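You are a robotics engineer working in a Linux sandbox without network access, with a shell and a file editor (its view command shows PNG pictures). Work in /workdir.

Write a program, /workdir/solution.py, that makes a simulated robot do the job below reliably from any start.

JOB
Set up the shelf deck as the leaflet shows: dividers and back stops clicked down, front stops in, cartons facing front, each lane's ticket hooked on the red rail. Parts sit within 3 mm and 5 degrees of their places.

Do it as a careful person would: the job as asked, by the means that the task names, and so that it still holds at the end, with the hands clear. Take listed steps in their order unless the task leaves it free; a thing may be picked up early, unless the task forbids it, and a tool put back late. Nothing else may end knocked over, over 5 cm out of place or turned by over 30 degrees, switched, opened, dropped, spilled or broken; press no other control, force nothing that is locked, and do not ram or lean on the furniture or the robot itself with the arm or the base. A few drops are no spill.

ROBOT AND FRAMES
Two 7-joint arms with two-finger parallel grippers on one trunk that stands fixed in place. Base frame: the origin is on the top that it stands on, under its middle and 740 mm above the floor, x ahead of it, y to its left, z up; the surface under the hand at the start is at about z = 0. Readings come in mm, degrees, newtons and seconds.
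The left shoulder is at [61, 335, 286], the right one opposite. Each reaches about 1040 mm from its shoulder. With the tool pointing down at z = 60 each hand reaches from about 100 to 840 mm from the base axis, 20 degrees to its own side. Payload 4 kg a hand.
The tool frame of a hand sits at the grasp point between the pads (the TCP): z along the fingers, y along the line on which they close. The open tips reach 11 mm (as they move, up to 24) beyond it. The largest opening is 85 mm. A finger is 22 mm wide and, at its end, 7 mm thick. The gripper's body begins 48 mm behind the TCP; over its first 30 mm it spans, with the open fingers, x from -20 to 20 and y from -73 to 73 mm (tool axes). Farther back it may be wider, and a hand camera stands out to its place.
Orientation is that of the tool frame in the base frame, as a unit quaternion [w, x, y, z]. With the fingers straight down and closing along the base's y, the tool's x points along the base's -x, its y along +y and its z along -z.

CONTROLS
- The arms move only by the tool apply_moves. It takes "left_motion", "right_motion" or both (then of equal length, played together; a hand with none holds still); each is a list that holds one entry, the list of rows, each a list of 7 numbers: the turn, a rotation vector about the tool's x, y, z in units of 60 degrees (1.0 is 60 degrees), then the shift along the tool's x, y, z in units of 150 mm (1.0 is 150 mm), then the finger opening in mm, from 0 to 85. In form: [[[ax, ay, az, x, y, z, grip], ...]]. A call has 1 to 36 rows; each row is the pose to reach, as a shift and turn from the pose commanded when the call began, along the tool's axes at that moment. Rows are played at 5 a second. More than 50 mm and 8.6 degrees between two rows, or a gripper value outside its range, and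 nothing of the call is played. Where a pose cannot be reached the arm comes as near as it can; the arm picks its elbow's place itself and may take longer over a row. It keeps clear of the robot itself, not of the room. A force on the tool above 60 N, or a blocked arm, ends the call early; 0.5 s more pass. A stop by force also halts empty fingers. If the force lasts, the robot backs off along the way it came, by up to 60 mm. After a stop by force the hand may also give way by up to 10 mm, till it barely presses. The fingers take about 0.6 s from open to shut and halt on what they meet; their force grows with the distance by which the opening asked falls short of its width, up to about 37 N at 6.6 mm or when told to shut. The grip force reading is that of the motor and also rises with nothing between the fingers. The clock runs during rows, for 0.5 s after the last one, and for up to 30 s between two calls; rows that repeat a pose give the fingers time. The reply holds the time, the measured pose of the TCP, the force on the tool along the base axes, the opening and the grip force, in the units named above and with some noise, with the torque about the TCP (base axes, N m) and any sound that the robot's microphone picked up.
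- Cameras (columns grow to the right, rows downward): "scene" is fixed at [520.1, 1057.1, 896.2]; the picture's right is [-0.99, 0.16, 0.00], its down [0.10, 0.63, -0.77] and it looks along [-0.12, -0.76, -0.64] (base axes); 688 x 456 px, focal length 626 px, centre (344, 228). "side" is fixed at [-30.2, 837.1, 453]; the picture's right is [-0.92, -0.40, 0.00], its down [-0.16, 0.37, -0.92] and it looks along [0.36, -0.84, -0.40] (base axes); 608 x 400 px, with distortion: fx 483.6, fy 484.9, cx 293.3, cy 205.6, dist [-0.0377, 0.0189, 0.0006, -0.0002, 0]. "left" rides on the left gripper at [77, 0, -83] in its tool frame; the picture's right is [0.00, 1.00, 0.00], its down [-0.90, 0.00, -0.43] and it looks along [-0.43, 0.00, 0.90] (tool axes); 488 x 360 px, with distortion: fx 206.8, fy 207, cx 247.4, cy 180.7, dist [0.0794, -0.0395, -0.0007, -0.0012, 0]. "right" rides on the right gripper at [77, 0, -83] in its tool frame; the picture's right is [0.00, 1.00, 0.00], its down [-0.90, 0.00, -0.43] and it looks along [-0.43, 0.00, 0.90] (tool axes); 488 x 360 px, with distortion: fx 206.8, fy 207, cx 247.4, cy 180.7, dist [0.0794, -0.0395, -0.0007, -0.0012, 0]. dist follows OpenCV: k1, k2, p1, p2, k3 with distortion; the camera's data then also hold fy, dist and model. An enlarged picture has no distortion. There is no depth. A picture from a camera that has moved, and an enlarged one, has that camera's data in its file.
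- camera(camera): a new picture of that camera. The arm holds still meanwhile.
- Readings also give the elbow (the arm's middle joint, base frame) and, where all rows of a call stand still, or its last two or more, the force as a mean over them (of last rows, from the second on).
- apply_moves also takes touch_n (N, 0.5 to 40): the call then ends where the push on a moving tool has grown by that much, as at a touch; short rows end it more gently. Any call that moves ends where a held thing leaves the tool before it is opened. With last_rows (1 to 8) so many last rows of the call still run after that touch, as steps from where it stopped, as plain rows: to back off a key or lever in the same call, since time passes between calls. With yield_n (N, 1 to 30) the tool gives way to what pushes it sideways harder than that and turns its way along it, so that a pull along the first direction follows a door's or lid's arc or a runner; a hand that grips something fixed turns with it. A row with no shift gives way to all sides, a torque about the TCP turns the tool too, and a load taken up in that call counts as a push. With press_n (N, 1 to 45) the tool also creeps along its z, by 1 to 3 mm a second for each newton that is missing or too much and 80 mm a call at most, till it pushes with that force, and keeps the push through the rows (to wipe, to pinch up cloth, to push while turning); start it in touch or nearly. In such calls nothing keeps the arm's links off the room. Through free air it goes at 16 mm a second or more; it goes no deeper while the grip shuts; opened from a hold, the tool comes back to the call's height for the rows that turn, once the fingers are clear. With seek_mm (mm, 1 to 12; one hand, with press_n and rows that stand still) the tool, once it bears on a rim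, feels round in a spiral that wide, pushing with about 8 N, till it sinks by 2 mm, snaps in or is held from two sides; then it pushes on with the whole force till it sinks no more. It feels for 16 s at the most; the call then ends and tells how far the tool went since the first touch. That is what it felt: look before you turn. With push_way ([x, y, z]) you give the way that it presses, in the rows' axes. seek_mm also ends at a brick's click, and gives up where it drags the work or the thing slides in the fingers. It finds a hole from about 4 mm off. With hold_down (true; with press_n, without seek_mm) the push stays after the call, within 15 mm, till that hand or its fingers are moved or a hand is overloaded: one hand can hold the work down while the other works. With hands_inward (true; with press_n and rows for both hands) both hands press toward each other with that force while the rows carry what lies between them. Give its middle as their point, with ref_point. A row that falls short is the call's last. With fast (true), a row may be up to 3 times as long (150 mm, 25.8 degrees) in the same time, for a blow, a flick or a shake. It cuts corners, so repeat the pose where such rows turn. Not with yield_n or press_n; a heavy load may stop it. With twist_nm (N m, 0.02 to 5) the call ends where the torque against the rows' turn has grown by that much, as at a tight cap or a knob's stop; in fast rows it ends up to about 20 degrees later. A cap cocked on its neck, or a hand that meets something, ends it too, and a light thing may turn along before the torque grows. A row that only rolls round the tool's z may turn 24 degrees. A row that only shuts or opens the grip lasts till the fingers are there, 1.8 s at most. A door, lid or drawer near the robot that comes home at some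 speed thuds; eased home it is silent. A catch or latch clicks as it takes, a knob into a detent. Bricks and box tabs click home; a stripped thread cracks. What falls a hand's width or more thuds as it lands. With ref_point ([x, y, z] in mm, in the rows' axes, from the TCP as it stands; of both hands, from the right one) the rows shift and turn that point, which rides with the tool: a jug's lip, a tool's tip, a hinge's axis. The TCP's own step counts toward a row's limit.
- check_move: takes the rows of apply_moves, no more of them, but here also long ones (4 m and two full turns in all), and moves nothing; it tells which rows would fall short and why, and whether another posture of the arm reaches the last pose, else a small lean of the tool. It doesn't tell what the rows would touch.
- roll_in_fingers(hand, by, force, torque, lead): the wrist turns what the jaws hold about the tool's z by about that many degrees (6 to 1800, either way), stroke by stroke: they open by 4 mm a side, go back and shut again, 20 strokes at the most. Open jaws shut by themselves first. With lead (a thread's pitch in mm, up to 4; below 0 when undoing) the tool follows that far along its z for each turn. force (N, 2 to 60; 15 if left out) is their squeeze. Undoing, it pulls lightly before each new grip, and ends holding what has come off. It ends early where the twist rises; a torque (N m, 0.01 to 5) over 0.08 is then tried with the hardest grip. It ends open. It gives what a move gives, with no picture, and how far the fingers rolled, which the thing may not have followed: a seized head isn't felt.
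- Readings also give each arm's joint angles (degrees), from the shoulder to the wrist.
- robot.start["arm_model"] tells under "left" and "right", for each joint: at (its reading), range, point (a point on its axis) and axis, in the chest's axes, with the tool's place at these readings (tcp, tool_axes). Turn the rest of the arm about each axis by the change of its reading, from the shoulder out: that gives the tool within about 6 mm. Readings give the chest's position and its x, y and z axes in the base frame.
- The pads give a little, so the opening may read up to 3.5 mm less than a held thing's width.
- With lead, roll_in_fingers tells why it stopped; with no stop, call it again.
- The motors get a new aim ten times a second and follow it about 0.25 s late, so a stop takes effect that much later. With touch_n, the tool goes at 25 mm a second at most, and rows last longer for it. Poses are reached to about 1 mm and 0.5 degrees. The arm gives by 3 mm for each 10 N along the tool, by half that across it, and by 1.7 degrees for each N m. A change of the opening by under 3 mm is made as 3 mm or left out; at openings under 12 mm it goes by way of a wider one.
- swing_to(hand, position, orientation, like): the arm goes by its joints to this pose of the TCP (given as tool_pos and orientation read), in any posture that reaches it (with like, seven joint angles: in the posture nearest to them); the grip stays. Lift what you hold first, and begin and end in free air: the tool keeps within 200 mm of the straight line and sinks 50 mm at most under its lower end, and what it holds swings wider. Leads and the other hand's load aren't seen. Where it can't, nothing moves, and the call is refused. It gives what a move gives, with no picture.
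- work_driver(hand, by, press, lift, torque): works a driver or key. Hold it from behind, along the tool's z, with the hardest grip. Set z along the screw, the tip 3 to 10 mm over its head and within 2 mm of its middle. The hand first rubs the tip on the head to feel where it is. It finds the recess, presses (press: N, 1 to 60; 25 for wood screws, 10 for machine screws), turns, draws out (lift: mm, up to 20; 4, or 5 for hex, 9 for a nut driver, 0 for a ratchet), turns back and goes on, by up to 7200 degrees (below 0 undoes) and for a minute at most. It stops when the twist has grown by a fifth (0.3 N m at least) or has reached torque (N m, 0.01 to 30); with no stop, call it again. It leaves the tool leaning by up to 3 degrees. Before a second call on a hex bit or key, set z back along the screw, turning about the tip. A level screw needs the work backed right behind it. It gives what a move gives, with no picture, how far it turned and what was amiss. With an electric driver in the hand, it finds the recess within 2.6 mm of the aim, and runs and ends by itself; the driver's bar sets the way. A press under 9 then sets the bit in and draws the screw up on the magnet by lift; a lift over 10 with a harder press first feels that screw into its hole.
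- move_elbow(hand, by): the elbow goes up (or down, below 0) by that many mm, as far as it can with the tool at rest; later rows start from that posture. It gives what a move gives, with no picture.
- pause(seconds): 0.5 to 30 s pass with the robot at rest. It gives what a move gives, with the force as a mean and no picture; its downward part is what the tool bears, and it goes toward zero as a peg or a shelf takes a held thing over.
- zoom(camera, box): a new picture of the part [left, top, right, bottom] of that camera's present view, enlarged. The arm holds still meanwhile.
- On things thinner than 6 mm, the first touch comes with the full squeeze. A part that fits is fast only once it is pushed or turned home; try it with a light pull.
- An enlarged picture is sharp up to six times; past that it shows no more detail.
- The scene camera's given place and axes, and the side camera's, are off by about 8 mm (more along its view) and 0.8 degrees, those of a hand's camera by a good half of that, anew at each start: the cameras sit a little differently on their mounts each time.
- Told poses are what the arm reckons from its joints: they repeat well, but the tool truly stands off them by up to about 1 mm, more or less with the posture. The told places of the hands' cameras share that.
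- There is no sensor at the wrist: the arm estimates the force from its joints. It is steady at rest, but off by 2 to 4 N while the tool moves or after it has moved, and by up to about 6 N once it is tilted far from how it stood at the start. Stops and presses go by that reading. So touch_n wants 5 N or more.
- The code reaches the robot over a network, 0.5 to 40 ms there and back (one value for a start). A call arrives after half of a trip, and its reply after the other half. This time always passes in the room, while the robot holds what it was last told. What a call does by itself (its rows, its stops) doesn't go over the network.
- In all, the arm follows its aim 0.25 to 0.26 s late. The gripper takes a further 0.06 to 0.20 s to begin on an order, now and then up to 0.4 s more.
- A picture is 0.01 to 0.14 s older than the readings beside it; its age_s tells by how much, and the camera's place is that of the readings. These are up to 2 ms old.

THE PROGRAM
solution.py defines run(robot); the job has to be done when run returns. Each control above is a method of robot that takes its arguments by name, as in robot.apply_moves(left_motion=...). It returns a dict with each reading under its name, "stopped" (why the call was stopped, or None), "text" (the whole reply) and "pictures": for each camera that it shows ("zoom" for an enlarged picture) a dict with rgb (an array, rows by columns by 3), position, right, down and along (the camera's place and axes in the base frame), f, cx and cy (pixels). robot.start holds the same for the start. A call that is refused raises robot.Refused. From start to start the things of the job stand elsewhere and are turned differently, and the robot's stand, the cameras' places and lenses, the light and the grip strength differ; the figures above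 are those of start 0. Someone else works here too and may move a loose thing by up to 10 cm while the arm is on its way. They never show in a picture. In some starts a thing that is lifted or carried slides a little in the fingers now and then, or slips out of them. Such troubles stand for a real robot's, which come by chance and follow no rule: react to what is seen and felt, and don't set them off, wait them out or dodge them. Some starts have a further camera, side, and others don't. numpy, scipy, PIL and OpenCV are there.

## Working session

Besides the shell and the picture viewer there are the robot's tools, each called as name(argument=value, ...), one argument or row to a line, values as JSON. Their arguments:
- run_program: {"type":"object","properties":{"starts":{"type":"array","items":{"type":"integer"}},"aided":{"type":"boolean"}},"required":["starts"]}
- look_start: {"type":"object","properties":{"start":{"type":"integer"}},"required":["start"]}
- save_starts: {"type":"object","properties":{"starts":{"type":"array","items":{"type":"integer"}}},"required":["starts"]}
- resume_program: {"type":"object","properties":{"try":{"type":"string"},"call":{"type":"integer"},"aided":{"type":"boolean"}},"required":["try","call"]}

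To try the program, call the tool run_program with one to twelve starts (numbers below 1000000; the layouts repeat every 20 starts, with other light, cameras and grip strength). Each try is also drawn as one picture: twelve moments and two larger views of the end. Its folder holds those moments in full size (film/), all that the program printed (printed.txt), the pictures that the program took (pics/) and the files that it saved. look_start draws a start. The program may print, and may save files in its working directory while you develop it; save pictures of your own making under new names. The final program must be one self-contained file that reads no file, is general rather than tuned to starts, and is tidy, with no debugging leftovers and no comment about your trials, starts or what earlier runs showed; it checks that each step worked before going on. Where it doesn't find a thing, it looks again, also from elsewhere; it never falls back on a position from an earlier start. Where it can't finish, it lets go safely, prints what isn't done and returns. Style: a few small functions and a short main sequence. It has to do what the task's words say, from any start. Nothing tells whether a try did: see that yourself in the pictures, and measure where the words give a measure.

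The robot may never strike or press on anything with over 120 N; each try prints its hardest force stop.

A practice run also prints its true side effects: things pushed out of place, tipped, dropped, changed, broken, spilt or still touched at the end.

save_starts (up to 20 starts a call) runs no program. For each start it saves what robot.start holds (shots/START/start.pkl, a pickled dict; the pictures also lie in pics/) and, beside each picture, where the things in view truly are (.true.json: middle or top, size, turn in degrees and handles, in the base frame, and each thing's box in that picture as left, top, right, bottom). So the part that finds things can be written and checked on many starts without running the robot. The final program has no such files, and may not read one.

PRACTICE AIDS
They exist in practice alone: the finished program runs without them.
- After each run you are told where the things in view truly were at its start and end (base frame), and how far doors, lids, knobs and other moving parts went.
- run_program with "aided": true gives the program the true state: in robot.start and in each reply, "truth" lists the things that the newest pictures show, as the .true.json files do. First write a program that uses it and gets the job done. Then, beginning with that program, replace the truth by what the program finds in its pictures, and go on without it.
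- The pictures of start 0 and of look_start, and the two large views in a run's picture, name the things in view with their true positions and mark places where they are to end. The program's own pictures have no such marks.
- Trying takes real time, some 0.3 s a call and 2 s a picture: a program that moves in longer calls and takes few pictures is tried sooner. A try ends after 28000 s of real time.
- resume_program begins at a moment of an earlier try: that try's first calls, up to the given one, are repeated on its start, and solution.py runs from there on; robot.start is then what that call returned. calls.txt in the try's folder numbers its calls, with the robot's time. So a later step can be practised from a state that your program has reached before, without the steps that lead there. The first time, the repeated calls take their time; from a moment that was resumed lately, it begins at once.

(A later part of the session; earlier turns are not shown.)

```bash
cd /workdir && cat dev/src/60_plan.py dev/src/70_handle.py
```

```text
# ---------------------------------------------------------------- choosing a grasp

PICK_SLACK, PUT_SLACK = 10, 5
Plan = collections.namedtuple("Plan", "part arm grasp final_grasp goal")


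def backed(tool):
    """Where the last, straight stretch to a grasp begins."""
    return tool @ pose(z=-25)


def cheapest(options, surcharge):
    """Of (cost, option) pairs, the pair that is cheapest with a surcharge which is dear to work out."""
    best = np.inf, None
    for cost, option in sorted(options, key=lambda pair: pair[0]):
        if cost < best[0] and cost + (extra := surcharge(option)) < best[0]:
            best = cost + extra, option
    return best


def crowding(scene, part, grasp, T, slack):
    """How tight it is for the opened hand round a part at a pose and on its way there; endless where it would touch."""
    tool, hand = T @ grasp.pose, hand_shape(grasp.opening(slack))
    floor = min(apply(tool, shape.corners)[:, 2].min() for shape in (hand, hand_shape(round(grasp.width))))
    if floor < -0.6 or any(gap_between(hand, U, [(part.shape, T)], 1) < 1 for U in (tool, raised(backed(tool), 30))):
        return np.inf
    gap = 12.0
    for U in (tool, backed(tool), raised(tool, 40)):
        gap = gap_between(hand, U, scene.bodies(part) + scene.posts, gap)
    outside = max(0, np.abs(apply(inverse(scene.deck.pose) @ tool, hand_shape(85, False).corners)[:, 1]).max() - 440)
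    return 8 * (1 - gap / 12) ** 2 + 5 * max(0, 3 - gap) + 2 * (floor < 3) + outside / 10 if gap > 0.3 else np.inf


def is_buried(scene, part):
    others = [(t.shape, t.pose) for t in scene.loose_parts() if t is not part]
    return any(gap_between(part.shape, raised(part.pose, by), others, 1) <= 0 for by in range(4, 60, 4))


def within_reach(arm, grasps, T):
    """The grasps by which an arm can take a part at a pose, or bring it there, each with its cost."""
    costs = {}
    for grasp in grasps:
        tool = T @ grasp.pose
        lean = np.degrees(np.arccos(np.clip(-tool[2, 2], -1, 1)))
        if lean < 62:
            strain = (arm.strain(tool) + arm.strain(raised(tool, 110))) / 2
            costs[grasp] = grasp.cost / 2 + (lean / 25) ** 2 + strain + arm.risk(tool)
    return {grasp: cost for grasp, cost in costs.items() if cost < np.inf}


def meeting(scene, giver, grasp, next_grasp):
    """The cost and the part's pose for passing it from one hand to the other."""
    hands = [(hand_shape(g.opening(2 * PICK_SLACK)), g.pose) for g in (grasp, next_grasp)]
    gap = gap_between(*hands[0], hands[1:], 20)
    if gap < 8:
        return np.inf, None
    a, b = grasp.pose[:3, 2], next_grasp.pose[:3, 2]
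    level = np.eye(4)
    level[:3, :3] = Rotation.align_vectors([[0, giver.side, 0], [0, 0, -1]], [b - a, a + b + 0.01], [np.inf, 1])[0].as_matrix()
    level[:3, 3] = -level[:3, :3] @ (grasp.pose[:3, 3] + next_grasp.pose[:3, 3]) / 2
    options = []
    for yaw, pitch, roll in itertools.product((-30, 0, 30), (-50, -25, 0, 25), (-15, 0, 15)):
        T = pose(scene.deck.pose[0, 3] + 40, 0, 270, yaw, pitch, roll) @ level
        strain = sum(arm.strain(U) + arm.risk(U) for arm, U in ((giver, T @ grasp.pose), (giver.other, T @ next_grasp.pose)))
        options.append((strain + (yaw ** 2 + pitch ** 2 + roll ** 2) / 40 ** 2 + (20 - gap) / 3, T))
    return min(options, key=lambda option: option[0])


def plan(scene, parts, places):
    """Choose a part, an arm, a grasp and one of the (cost, pose) places on the deck; and a change of hands if needed."""
    grasps, goals = parts[0].kind.grasps, [(cost, scene.deck.pose @ place) for cost, place in places]
    holder = next((arm for arm in scene.arms if arm.load), None)
    if holder:
        picks = {(holder.load, holder): {holder.grasp: 0.0}} if holder.load in parts else {}
    else:
        picks = {(part, arm): within_reach(arm, grasps, part.pose) for part in parts for arm in scene.arms}
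    puts = {(k, arm): within_reach(arm, [arm.grasp] if arm.load else grasps, goal)
            for k, (_, goal) in enumerate(goals) for arm in scene.arms}
    burden = {part: 15 * is_buried(scene, part) for part in parts}
    at_pick = functools.cache(lambda part, grasp: 0 if holder else burden[part] + crowding(scene, part, grasp, part.pose, PICK_SLACK))
    at_put = functools.cache(lambda part, grasp, k: crowding(scene, part, grasp, goals[k][1], PUT_SLACK))

    def surcharge(p):
        cost = at_pick(p.part, p.grasp)
        if cost < np.inf:
            cost += at_put(p.part, p.final_grasp, p.goal)
        if cost < np.inf and p.final_grasp is not p.grasp:
            cost += meeting(scene, p.arm, p.grasp, p.final_grasp)[0]
        return cost

    total, best = cheapest([(cost + puts[k, arm][grasp] + goals[k][0], Plan(part, arm, grasp, grasp, k))
                            for (part, arm), costs in picks.items() for grasp, cost in costs.items()
                            for k in range(len(goals)) if grasp in puts[k, arm]], surcharge)
    if total > 22:
        passes = [(18 + cost + later + goals[k][0], Plan(part, arm, grasp, final, k))
                  for (part, arm), costs in picks.items() for grasp, cost in costs.items()
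                  for k in range(len(goals)) for final, later in puts[k, arm.other].items()
                  if grasp.pose[:3, 2] @ final.pose[:3, 2] < 0.2 and 18 + cost + later < min(total, 50)]
        total, best = min((total, best), cheapest(passes, surcharge), key=lambda pair: pair[0])
    if not best:
        raise Blocked(f"there is no way to bring the {parts[0].kind.name} to its place")
    note("plan", best.part.kind.name, best.part.colour, best.part.pose, best.arm.name, "total", total, "w", best.grasp.width, "pick", best.part.pose @ best.grasp.pose @ DOWN, "put", goals[best.goal][1] @ best.final_grasp.pose @ DOWN, "HANDOVER" * (best.grasp is not best.final_grasp), "crowd", at_pick(best.part, best.grasp), at_put(best.part, best.final_grasp, best.goal))  #DEV
    return best._replace(goal=places[best.goal][1])


def free_places(scene, part):
    """Places on the bare top, with their costs and in the deck's frame, where a part can be put aside."""
    others = scene.bodies(part) + scene.posts
    radius = np.linalg.norm(part.shape.half[:2])

    def cost(T):
        point = apply(scene.deck.pose @ T, [[0, 0, 10]])
        room = min(shape.nearest(apply(inverse(U), point), radius + 90) for shape, U in others) - radius
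        return (90 - room) / 6 + np.linalg.norm(point - part.middle) / 200 + 50 * (room < 10)

    spots = sorted(spread_over(np.arange(-120, 121, 30), np.arange(-360, 361, 30), [0]), key=cost)
    spots = [spots[0], next(T for T in spots if offset(T, spots[0])[0] > 100)]
    rests = [(0 if rest[2, 2] > 0.99 else 6 + apply(rest, part.shape.middle)[2] / 3, rest) for rest in resting_poses(part.shape)]
    return [(cost(T) + extra, T @ pose(yaw=yaw) @ pose(*-apply(rest, part.shape.middle)[:2]) @ rest)
            for T in spots for extra, rest in sorted(rests, key=lambda pair: pair[0])[:3] for yaw in (0, 90, 180, 270)]


def plan_drag(scene, part):
    """An arm, a pose of its shut fingers on a part, and a shift along the top that gives the part more room."""
    others, hand = scene.bodies(part) + scene.posts, hand_shape(0)
    line = part.middle + np.outer(np.arange(0, 60, 0.5), [0, 0, 1])
    top = line[np.flatnonzero(np.r_[True, part.shape.distance(apply(inverse(part.pose), line[1:])) < 0])[-1]]
    options = []
    for way in range(0, 360, 20):
        shifts = [pose(*apply(pose(yaw=way), [length, 0, 0])) for length in (0, 15, 30, 45)]
        gaps = [gap_between(part.shape, shift @ part.pose, others, 50) for shift in shifts[1:]]
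        for arm, lean, turn in itertools.product(scene.arms, (0, 25), range(0, 360, 45)) if gaps[0] > 0 and gaps[-1] > 15 else ():
            T = pose(*top, yaw=way, pitch=lean) @ pose(z=tip_reach(0), yaw=turn) @ DOWN
            cost = arm.strain(T) + arm.risk(T) + lean / 10 - gaps[-1] / 5
            options.append((cost, (arm, T, shifts)))
    best = cheapest(options, lambda option: np.inf if min(gap_between(hand, U @ option[1], others, 3) for U in option[2]) < 3 else 0)[1]
    if not best:
        raise Blocked(f"there is no way to get at the {part.kind.name}")
    note("DRAG", part.kind.name, best[0].name, best[1] @ DOWN, best[2][-1][:2, 3])  #DEV
    return best[0], part, best[1], best[2][-1]
# ---------------------------------------------------------------- handling the parts

def refit(shape, T, guesses, views, *arguments):
    """Fit a shape from where it was, and from the likeliest of the poses to which it may have slid."""
    likeliest = guesses[sum(edge_scores(shape, guesses, view, 2) for view in views).argmax()]
    stayed, slid = (fit(shape, U, views, *arguments) for U in (T, likeliest))
    return slid if slid[1] > stayed[1] + 0.06 else stayed


def take_bearings(scene):
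    """Look at the deck, to follow it where it has slid and to take out the arms' own small errors."""
    deck, others = scene.deck, scene.bodies(scene.deck)
    views = [arm.look(deck.corners, 25) for arm in scene.arms if arm.faces(deck.middle)]
    if not views:
        return
    slides = deck.pose @ spread_over(np.arange(-16, 17, 2), np.arange(-16, 17, 2), range(-5, 6))
    T, quality = refit(DECK, deck.pose, slides, views, (3, 3, 0, 0, 0, 1), 3, others)
    distance, angle = offset(T, deck.pose)
    note("   bearings", len(views), quality, untwist(inverse(deck.pose) @ T)[[0, 1, 5]])  #DEV
    shot("deck", views, [(DECK, T)]) if quality < 0.6 or distance > 1 else None  #DEV
    if quality < 0.35:
        raise Missing(deck)
    if distance > 0.9 or angle > 0.25:
        note("MOVED deck", quality, untwist(inverse(deck.pose) @ T)[[0, 1, 5]])  #DEV
        scene.move_deck(T)
    for view in views:
        T, quality = fit(DECK, deck.pose, [view], (0.5, 0.5, 0.3, 0, 0, 0), 1.5, scene.bodies(deck))
        if quality > 0.6:
            view.arm.correct(deck.pose @ inverse(T))
        note("   anchor", view.arm.name, quality, Edges(DECK, T, view, 1, others).count, T[:3, 3] - deck.pose[:3, 3], view.arm.shift[:3, 3])  #DEV


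def watch(scene, arm, part, keep_clear):
    """Bring a free hand's camera to where it sees much of a part, clear of the poses that the other hand will take."""
    points, hindrances = apply(part.pose, part.shape.points), scene.bodies(part) + arm.other.bodies()

    def sight(T):
        camera = T @ arm.eye
        seen = ~np.any([s.hides(apply(inverse(U), points), apply(inverse(U), camera[:3, 3])) for s, U in hindrances], axis=0)
        q = apply(inverse(camera), points[seen])
        uv = q[:, :2] / np.maximum(q[:, 2:], 1)
        uv = uv[(np.abs(uv) < 0.5).all(1)]
        if len(uv) < 3 or not hands_clear(keep_clear, T, 40):
            return 0
        return cv2.contourArea(cv2.convexHull(uv.astype(np.float32))) * len(uv) / len(points)

    spots = [arm.viewpoint(part.middle, -arm.side * azimuth, 62, distance)
             for azimuth in (80, 100, 120, 140) for distance in (340, 390)]
    options = [(sight(T) / (1 + 0.2 * arm.strain(T)), T) for T in spots if arm.strain(T) < 4]
    present = sight(arm.tool)
    for merit, T in sorted(options, key=lambda option: -option[0])[:4]:
        if present >= 0.55 * merit or gap_between(hand_shape(85), T, scene.bodies(), 25) >= 25 and go(scene, arm, T):
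            break


def close_views(scene, part):
    return [arm.look(part.corners, 20) for arm in scene.arms if arm.faces(part.middle)]


def measure_hold(scene, arm):
    """Find how a part really sits between the fingers."""
    part, views = arm.load, close_views(scene, arm.load)
    pivot = arm.tool @ pose(z=tip_reach(arm.grasp.width) - 10)
    slides = np.array([pivot @ pose(x, 0, z, pitch=turn) for x in range(-12, 13, 2) for z in range(-6, 19, 2)
                       for turn in range(-30, 31, 3)]) @ inverse(pivot) @ part.pose
    T, quality = refit(part.shape, part.pose, slides, views, (3, 0.5, 3, 0.4, 5, 0.3), 2.5, scene.bodies(part), pivot)
    note("  hold", len(views), quality, untwist(inverse(pivot) @ T @ inverse(part.pose) @ pivot))  #DEV
    shot("hold " + part.kind.name, views, [(part.shape, T)])  #DEV
    if quality > 0.3:
        part.pose = T
    if part.kind.prints:
        face_front(scene, part, views)
    arm.grasp = Grasp(inverse(part.pose) @ arm.tool, arm.grasp.width)


def grip(arm, part, grasp):
    """Close on a part, gently if it is soft, and tell whether it is held. The pads bring it into line with themselves."""
    arm.fingers(grasp.width - 2.5 if part.kind.soft else 0)
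    if not arm.holds():
        arm.play([arm.tool] * 2)
    note("  grip", arm.gap, arm.squeeze, arm.force)  #DEV
    if not arm.holds() or abs(arm.gap - grasp.width) > 3.5:
        arm.fingers(min(85, max(arm.gap, grasp.width) + PICK_SLACK))
        return False
    error = untwist(inverse(part.pose @ grasp.pose) @ arm.tool) * [1, 0, 1, 0, 1, 0]
    arm.load, arm.grasp = part, Grasp(grasp.pose @ twist(error), grasp.width)
    return True


def release(arm, slack):
    opening, arm.load = arm.grasp.opening(slack), None
    arm.fingers(opening)


def reach_for(arm, tool):
    """Feel the way down to a pose at a part, and tell whether nothing was in the way."""
    arm.play([raised(backed(tool), (arm.tool - backed(tool))[2, 3])] * 2)
    arm.play(arm.line(arm.tool, backed(tool), 10) + arm.line(backed(tool), tool, 5), touch_n=12)
    note("  at", untwist(inverse(tool) @ arm.tool), arm.force)  #DEV
    return offset(arm.tool, tool)[0] < 3


def pick(scene, arm, part, grasp, onward=None):
    """Look at a part once more from above and take it, if the arm can then get on to a further pose."""
    arm.grip = 85
    tool = part.pose @ grasp.pose
    travel(scene, arm, scene.overhead([(hand_shape(grasp.opening(PICK_SLACK)), backed(tool))], backed(tool)))
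    way = [raised(arm.tool, 30)] + arm.line(arm.tool, backed(tool)) + [tool]
    make_room(scene, arm, way)
    if onward is not None and not arm.risk(onward):
        A, B = (raised(T, 200 - min(tool[2, 3], onward[2, 3])) for T in (tool, onward))
        make_room(scene, arm, way + [A] + arm.line(A, B) + [onward], 0)
    view = arm.look(part.corners, 25)
    T, quality = fit(part.shape, part.pose, [view], (3, 3, 0.3, 0.2, 0.2, 3), 3.5, scene.bodies(part), pose(*part.middle))
    note("  seen", quality, T[:3, 3] - part.pose[:3, 3], offset(T, part.pose)[1])  #DEV
    shot("pick " + part.kind.name, [view], [(part.shape, T)])  #DEV
    if quality > 0.35:
        part.pose = part.origin = T
        arm.grip = grasp.opening(PICK_SLACK)
        if reach_for(arm, T @ grasp.pose) and grip(arm, part, grasp):
            return arm.play(arm.line(arm.tool, raised(arm.tool, 24), 8))
        arm.move(backed(arm.tool), 10)
        withdraw(scene, arm)
    arm.mishaps.append(tool)
    raise Missing(part)


def hand_over(scene, giver, grasp):
    """Pass the part in one hand to the other, which takes it by another grasp."""
    taker, part, back = giver.other, giver.load, pose(z=-70)
    cost, T = meeting(scene, giver, giver.grasp, grasp)
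    if cost == np.inf:
        raise Failed(f"the hands cannot meet to pass the {part.kind.name}")
    park(scene, taker)
    travel(scene, giver, T @ giver.grasp.pose)
    taker.grip = 85
    if go(scene, taker, part.pose @ grasp.pose @ back):
        measure_hold(scene, giver)
        taker.grip, tool = grasp.opening(2 * PICK_SLACK), part.pose @ grasp.pose
        taker.play(taker.line(taker.tool, tool @ back) + [tool @ back])
        taker.move(tool, 5, touch_n=12)
        note("  taker at", untwist(inverse(tool) @ taker.tool))  #DEV
        if offset(taker.tool, tool)[0] < 3 and grip(taker, part, grasp):
            release(giver, 2 * PICK_SLACK)
    idle = taker if giver.load else giver
    idle.move(idle.tool @ back, 20)
    idle.grip = 85
    park(scene, idle)
    if giver.load:
        taker.mishaps.append(T @ grasp.pose)
        raise Failed(f"the hands cannot meet to pass the {part.kind.name}")


def height_over(arm, goal):
    return arm.load.pose[2, 3] - goal[2, 3]


def push_home(arm, goal):
    """Feel for the hole if the held part has landed on its rim, click the part down, and tell whether it is home."""
    kind = arm.load.kind
    note("  touch", height_over(arm, goal), (arm.load.pose[:3, 3] - goal[:3, 3])[:2], arm.force)  #DEV
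    clicked = False
    if height_over(arm, goal) > 3.5 and not kind.soft:
        clicked = arm.press(12, seek_mm=3)
        note("  SOUGHT", height_over(arm, goal), (arm.load.pose[:3, 3] - goal[:3, 3])[:2], arm.force)  #DEV
        arm.press(2)
    if height_over(arm, goal) > 3.5:
        return False
    if kind.clicks:
        for force in (22, 34, 45):
            clicked = clicked or arm.press(force)
        note("  pressed", clicked, height_over(arm, goal), arm.force)  #DEV
        arm.press(2)
    return clicked or not kind.clicks


def put(scene, arm, place):
    """Line the held part up over its place on the deck, seat it and let go."""
    part, kind = arm.load, arm.load.kind

    def way():
        return [scene.deck.pose @ pose(x, 0, z) @ place @ arm.grasp.pose for x, z in (kind.hover, kind.gate, (0, -1.5))]

    travel(scene, arm, way()[0])
    watch(scene, arm.other, part, way() + [raised(arm.tool, 80)])
    take_bearings(scene)
    measure_hold(scene, arm)
    hover, gate, home = way()
    if offset(arm.tool, hover)[1] > 40 or crowding(scene, part, arm.grasp, scene.deck.pose @ place, PUT_SLACK) == np.inf:
        raise Failed(f"the {kind.name} sits awkwardly in the hand")
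    make_room(scene, arm, [raised(hover, 80), hover, gate, home])
    arm.play(arm.line(arm.tool, hover) + arm.line(hover, gate, 5) + arm.line(gate, home, 4), touch_n=7)
    if not push_home(arm, scene.deck.pose @ place):
        arm.mishaps.append(home)
        raise Failed(f"the {kind.name} does not go in")
    release(arm, PUT_SLACK)


def set_down(scene, arm, place):
    """Stand the held part on the bare top."""
    part, goal = arm.load, scene.deck.pose @ place
    travel(scene, arm, raised(goal, 40) @ arm.grasp.pose)
    watch(scene, arm.other, part, [raised(arm.tool, by) for by in (-40, 0, 80)])
    measure_hold(scene, arm)
    arm.move(raised(goal, 15) @ arm.grasp.pose, 15)
    arm.move(raised(goal, -1.5) @ arm.grasp.pose, 4, touch_n=6)
    release(arm, PICK_SLACK)
    withdraw(scene, arm)
    scene.lose(part)


def drag(scene, arm, part, start, shift):
    """Slide a low part along the top with the shut finger tips pressed on it."""
    arm.grip = 0
    travel(scene, arm, raised(start, 30))
    make_room(scene, arm, [start, shift @ start])
    arm.move(raised(start, -8), 4, touch_n=6)
    arm.move(shift @ arm.tool, 4, press_n=7, push_way=(-arm.tool[2, :3]).tolist())
    withdraw(scene, arm)
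    part.pose = shift @ part.pose
    scene.lose(part)


def sits(scene, part):
    """Look whether a part sits where it should on the deck."""
    take_bearings(scene)
    seat = part.pose = scene.deck.pose @ part.seat
    views = close_views(scene, part)
    part.pose, quality = fit(part.shape, seat, views, (2, 2, 2, 2, 2, 2), 3, scene.bodies(part), seat @ pose(*part.shape.middle))
    note("  sits", quality, untwist(inverse(seat) @ part.pose), *offset(seat @ pose(*part.shape.middle), part.pose @ pose(*part.shape.middle)))  #DEV
    shot("sits " + part.kind.name, views, [(part.shape, part.pose)])  #DEV
    return quality > 0.3 and is_near(part.kind, part.pose, seat)
```

```bash
cd /workdir && cat dev/src/90_main.py dev/notes.py dev/drops.py dev/dbg.py dev/data.py dev/t21.py
```

```text
# ---------------------------------------------------------------- the job

ATTEMPTS = 14
Step = collections.namedtuple("Step", "kind colour place")


def steps(lanes):
    """The leaflet's steps in their order: a kind of part, its colour if that matters, and its place on the deck."""
    outer_first = [(lanes[k], LANES[k]) for k in (0, 2, 1)]
    return ([Step(DIVIDERS, None, pose(0, y, DECK_TOP)) for y in DIVIDER_LINES]
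            + [Step(BACK_STOPS, None, pose(32, y, DECK_TOP)) for y in LANES]
            + [Step(FRONT_STOPS, None, pose(-62.1, y, DECK_TOP - 12)) for y in LANES]
            + [Step(CARTONS, colour, pose(x, y, DECK_TOP)) for x in (-6.7, -42.2) for colour, y in outer_first]
            + [Step(TICKETS, colour, pose(-84.5, y, DECK_TOP - 10)) for colour, y in outer_first])


def still_open(scene, job):
    return [step for step in job if not scene.occupant(step.kind, step.place)]


def take(scene, parts, places):
    """Get one of some parts into a hand that can bring it to one of some places. Returns that arm and place."""
    part, arm, grasp, final_grasp, goal = plan(scene, parts, places)
    if not arm.load:
        pick(scene, arm, part, grasp, scene.deck.pose @ goal @ grasp.pose if final_grasp is grasp else None)
    if final_grasp is grasp:
        return arm, goal
    hand_over(scene, arm, final_grasp)
    return arm.other, goal


def make_way(scene, parts):
    """Put aside what is in a hand, else a loose part that stands close to some parts; else shift one of these."""
    bodies = [(part.shape, part.pose) for part in parts]
    gaps = {t: gap_between(t.shape, t.pose, bodies, 60) for t in scene.loose_parts() if t.kind not in RACKS and t not in parts}
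    held = [arm.load for arm in scene.arms if arm.load]
    for part in held or sorted((t for t in gaps if gaps[t] < 60), key=gaps.get) + parts:
        with contextlib.suppress(Blocked):
            note("ASIDE", part.kind.name, part.pose)  #DEV
            return set_down(scene, *take(scene, [part], free_places(scene, part)))
    for part in [part for part in parts if not held and not part.kind.soft]:
        with contextlib.suppress(Blocked):
            return drag(scene, *plan_drag(scene, part))
    for arm in scene.arms:
        arm.mishaps.clear()


def bring(scene, kind, colour, place):
    """One try at bringing a part to its place. One that has fallen onto the deck is taken first."""
    parts = [t for t in scene.loose_parts() if t.kind is kind and colour in (None, t.colour)]
    parts = [t for t in parts if DECK.distance(apply(inverse(scene.deck.pose), t.middle * [1, 1, 0.05])) < 0] or parts
    places = [(0, place)] + kind.two_sided * [(0, place @ HALF_TURN)] + kind.soft * [(6, raised(place, 14))]
    try:
        arm, goal = take(scene, parts, places)
    except Blocked:
        make_way(scene, parts)
        raise
    part = arm.load
    put(scene, arm, goal)
    part.seat = raised(goal, place[2, 3] - goal[2, 3])
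    withdraw(scene, arm)
    if not sits(scene, part):
        raise Missing(part)
    for arm in scene.arms:
        arm.mishaps.clear()


def work_through(scene, job):
    """Do the steps in their order. Where something goes wrong, find what is lost and go on from there."""
    troubles = collections.Counter()
    while scene.lost or still_open(scene, job):
        try:
            if scene.lost:
                find_again(scene, scene.lost[0])
                scene.lost.pop(0)
            else:
                keep(scene)  #DEV
                bring(scene, *still_open(scene, job)[0])
        except (Failed, scene.robot.Refused) as trouble:
            note("TROUBLE", trouble)  #DEV
            if isinstance(trouble, Missing):
                scene.lose(trouble.thing)
            troubles[len(still_open(scene, job))] += 5 if isinstance(trouble, Unseen) else 1
            if max(troubles.values()) >= ATTEMPTS:
                raise Failed(str(trouble)) from trouble


def clear_away(scene, arm):
    """Put down what a hand still holds, and take the hand away from the work."""
    with contextlib.suppress(Failed, scene.robot.Refused):
        if arm.load:
            make_way(scene, [arm.load])
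    with contextlib.suppress(Failed, scene.robot.Refused):
        if arm.load:
            arm.move(raised(arm.tool, -arm.load.corners[:, 2].min()), 5, touch_n=6)
            release(arm, PICK_SLACK)
        park(scene, arm)


def run(robot):
    robot = Counted(robot)  #DEV
    scene, job = Scene(robot), []
    try:
        job = steps(survey(scene))
        scene.lanes = [job[k].colour for k in (10, 12, 11)]  #DEV
        work_through(scene, job)
        check_parts(scene, look_about(scene, scene.deck.pose[:3, 3] + [-50, 0, 80], 130)[1])
        work_through(scene, job)
    except (Failed, robot.Refused) as trouble:
        note("FAILED", trouble)  #DEV
        left = [" ".join(filter(None, (step.colour, step.kind.name))) for step in still_open(scene, job)]
        print(f"Stopped, as {trouble}. Not done:", ", ".join(left) or "the whole job")
    for arm in sorted(scene.arms, key=lambda arm: not arm.load):
        clear_away(scene, arm)
import time as _time, pickle as _pickle, warnings as _warnings
_warnings.filterwarnings('ignore', 'Gimbal')
_T0 = _time.time()
_STATE = {"clock": 0.0, "calls": 0}


def xyz(T):
    return np.r_[T[:3, 3], Rotation.from_matrix(T[:3, :3]).as_euler("xyz", degrees=True)[::-1]]


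def note(*items):
    def show(v):
        if isinstance(v, np.ndarray) and v.shape == (4, 4):
            v = xyz(v)
        if isinstance(v, (np.ndarray, tuple, list)):
            return "[" + " ".join(show(a) for a in v) + "]"
        return "%.2f" % v if isinstance(v, (float, np.floating)) and abs(v) < 3 else "%.1f" % v if isinstance(v, (float, np.floating)) else str(v)
    with open("log.txt", "a") as f:
        f.write("%4d c%-3d %5.1f " % (_time.time() - _T0, _STATE["calls"], _STATE["clock"]) + " ".join(show(v) for v in items).replace("\n", " | ") + "\n")


def shot(name, views, items):
    ims = []
    for view in views:
        im = np.ascontiguousarray((255 * (view.rgb / 255.) ** 0.8).astype(np.uint8))
        for shape, T in items:
            ok = shape.seen_from(apply(inverse(T), view.camera[:3, 3]))
            for u, v in np.rint(view.project(apply(T, shape.points[ok]))).astype(int):
                if 0 <= u < im.shape[1] and 0 <= v < im.shape[0]:
                    im[v, u] = (255, 255, 0) if shape is not DECK else (255, 0, 255)
        ims.append(cv2.resize(im, (488, 360)))
    cv2.imwrite("s%03d_%s.jpg" % (_STATE["calls"], name.replace(" ", "")), np.hstack(ims)[..., ::-1], [cv2.IMWRITE_JPEG_QUALITY, 92])


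class Counted:
    """Counts the calls to the robot."""

    def __init__(self, robot):
        self.robot, self.start, self.Refused = robot, robot.start, robot.Refused

    def __getattr__(self, name):
        def call(**arguments):
            _STATE["calls"] += 1
            reply = getattr(self.robot, name)(**arguments)
            _STATE["clock"] = reply.get("clock", _STATE["clock"])
            if reply.get("heard"):
                note("   heard", reply["heard"])
            if reply.get("stopped") and "as much as was asked" not in reply["stopped"]:
                note("   STOPPED", reply["stopped"][:300])
            if name == "check_move" and "fall short" in reply["text"]:
                note("   check:", reply["text"][:260])
            return reply
        return call


def keep(scene):
    """Saves what a resumed run needs."""
    state = dict(mounts=[a.mount for a in scene.arms], lens=[a.lens for a in scene.arms], eyes=[a.eye for a in scene.arms], shoulders=[a.shoulder for a in scene.arms],
                 shifts=[a.shift for a in scene.arms], things=[(t.kind.name, t.colour, t.pose, t.seat) for t in scene.things], lanes=getattr(scene, "lanes", None))
    _pickle.dump(state, open("state%03d.pkl" % _STATE["calls"], "wb"))


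def stash(scene, thing, views):
    """Saves a search for offline work."""
    data = dict(thing=(thing.kind.name, thing.colour, thing.pose), things=[(t.kind.name, t.colour, t.pose, t.seat) for t in scene.things],
                views=[dict(f=v.f, centre=v.centre, png=cv2.imencode(".png", v.rgb)[1], valid=cv2.imencode(".png", v.valid)[1], camera=v.camera,
                            tools=[T for _, T in v.hands], gaps=[v.arm.gap, v.arm.other.gap]) for v in views])
    _pickle.dump(data, open("search%03d.pkl" % _STATE["calls"], "wb"))
# practice only: lets parts fall on purpose, to try out the recovery
_RNG = None
_DROP = {"armed": False, "p": 0.3, "seen": set()}
_pick, _play = pick, Arm.play


def pick(scene, arm, part, grasp, onward=None):
    global _RNG
    _pick(scene, arm, part, grasp, onward)
    _RNG = _RNG or np.random.default_rng(int(abs(scene.deck.pose[0, 3]) * 1e4))
    _DROP["armed"] = part not in _DROP["seen"] and _RNG.random() < _DROP["p"]
    _DROP["seen"].add(part)


def _dropping(self, poses, **options):
    if self.load and _DROP["armed"] and len(poses) > 4:
        _DROP["armed"] = False
        k = int(_RNG.integers(2, 7) if _RNG.random() < 0.6 else _RNG.integers(2, max(3, 0.8 * len(poses))))
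        rows = poses[:k + 2][:35]
        motion = self.motion(rows)
        self.grip = max(13, self.grasp.width + 6)
        for row in motion[self.name + "_motion"][0][k - 1:]:
            row[6] = float(self.grip)
        self.read(self.robot.apply_moves(**motion))
        fallen, self.load = self.load, None
        note("DROPPED", fallen.kind.name, fallen.pose)
        raise Missing(fallen)
    return _play(self, poses, **options)


Arm.play = _dropping
"""Offline helpers: load the program's parts and its pictures."""
import glob, json, os, sys, time, pickle
os.environ['OMP_NUM_THREADS'] = '1'; os.environ['OPENBLAS_NUM_THREADS'] = '1'
for f in sorted(glob.glob('/workdir/dev/src/*.py')):
    exec(compile(open(f).read(), f, 'exec'))
def note(*a): pass
def shot(*a): pass
def keep(*a): pass
def stash(*a): pass
from tools import load
from types import SimpleNamespace as NS
np.set_printoptions(precision=2, suppress=True, linewidth=170)
TOOL_CAM = np.eye(4); TOOL_CAM[:3, :3] = Rotation.from_matrix(np.c_[[0, 1, 0], [-0.9022, 0, -0.4313], [-0.4313, 0, 0.9022]]).as_matrix(); TOOL_CAM[:3, 3] = [76.6, 0, -83.5]
class FakeArm:
    def __init__(s, mount=None, gap=85): s.mount = np.eye(4) if mount is None else mount; s.gap = gap; s.shift = np.eye(4); s.tool = np.eye(4); s.other = NS(gap=85, tool=pose(-2000, 0, -2000))
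def vload(path, arm):
    p = load(path); T = np.eye(4); T[:3, :3] = Rotation.from_matrix(np.c_[p['right'], p['down'], p['along']]).as_matrix(); T[:3, 3] = p['position']
    arm.tool = T @ inverse(TOOL_CAM)
    return View(p, arm)
def overlay(view, items, hand=False, gamma=0.7, up=1):
    im = np.ascontiguousarray((255 * (view.rgb / 255.) ** gamma).astype(np.uint8))
    if up != 1: im = cv2.resize(im, None, fx=up, fy=up, interpolation=cv2.INTER_CUBIC)
    if hand: items = list(items) + [(*view.hands[0], (0, 255, 255))]
    for it in items:
        shape, T = it[:2]; col = it[2] if len(it) > 2 else (255, 255, 0)
        ok = shape.seen_from(apply(inverse(T), view.camera[:3, 3]))
        for u, v in np.rint((view.project(apply(T, shape.points[ok])) + .5) * up - .5).astype(int):
            if 0 <= u < im.shape[1] and 0 <= v < im.shape[0]: im[v, u] = col
    return im
def sheet(ims, name, cols=4):
    ims = [i if i.ndim == 3 else np.dstack([i] * 3) for i in ims]
    ims = [i if i.dtype == np.uint8 else (np.clip(i, 0, 1) * 255).astype(np.uint8) for i in ims]
    while len(ims) % cols: ims.append(ims[0] * 0)
    cv2.imwrite(name, np.ascontiguousarray(np.vstack([np.hstack(ims[i:i + cols]) for i in range(0, len(ims), cols)])[..., ::-1]))
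def xyz(T): return np.r_[T[:3, 3], Rotation.from_matrix(T[:3, :3]).as_euler('xyz', degrees=True)[::-1]]
def truth(s):
    T = {}
    for f in glob.glob(f'/workdir/shots/{s % 20}/pics/*.true.json'):
        for t in json.load(open(f))['things']: T[(t['name'], tuple(t['centre']))] = t
    return list(T.values())
def oldmount(m):
    M = np.eye(4); M[:3, 3] = m[:3]; M[:3, :3] = Rotation.from_rotvec(np.radians(m[3:])).as_matrix().T; return M
"""Load a survey run, calibrated."""
import sys; sys.path.insert(0,'/workdir/dev')
from dbg import *
import t4, io, contextlib, re
def survey(s, run='010'):
    d=f'/workdir/runs/{run}_start{s}'
    fs=[f for f in sorted(glob.glob(d+'/pics/*.png')) if '/000_' not in f]
    arms={'left':FakeArm(),'right':FakeArm()}; whole={'left':[],'right':[]}; zooms={'left':[],'right':[]}
    for f in fs:
        n=f.split('_')[-1][:-4]
        if n!='zoom': cur=n; whole[n].append(vload(f,arms[n]))
        else: zooms[cur].append(vload(f,arms[cur]))
    cache=f'/workdir/view/cal_{run}_{s}.pkl'
    if not os.path.exists(cache):
        x=[float(v) for v in re.search(r'deck \[(.*?)\]',open(d+'/printed.txt').read()).group(1).split()]
        with contextlib.redirect_stdout(io.StringIO()):
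            D=[t4.calib(arms[n],zooms[n][:4],pose(x[0],x[1])) for n in arms]
        pickle.dump((D,[a.mount for a in arms.values()]),open(cache,'wb'))
    D,M=pickle.load(open(cache,'rb'))
    for a,m in zip(arms.values(),M): a.mount=m
    return D,whole,zooms
STARTS=[0,2,4,5,6,7,8,9,10]
if __name__=='__main__':
    for s in STARTS:
        D,w,z=survey(s); print(s,xyz(D[0]),xyz(D[1]),untwist(w['left'][0].arm.mount),untwist(w['right'][0].arm.mount))
from st import *
import json
for d in sorted(glob.glob(f'runs/{sys.argv[1]}_start*')):
    fs=sorted(glob.glob(d+'/state*.pkl')); 
    if not fs: continue
    s=int(d.split('start')[1]); sc=state(d[5:],int(fs[0][-7:-4])); out=set()
    for f in glob.glob(f'shots/{s%20}/pics/*.true.json'):
        for t in json.load(open(f))['things']:
            if any(k in t['name'] for k in('carton','stop','divider','ticket','deck')) and abs(t['centre'][1]-sc.deck.pose[1,3])<470:
                e=min(np.linalg.norm(u.middle[:2]-t['centre'][:2]) for u in sc.things)
                if e>4: out.add((t['name'],*t['centre'],round(e)))
    print(s,out)
```

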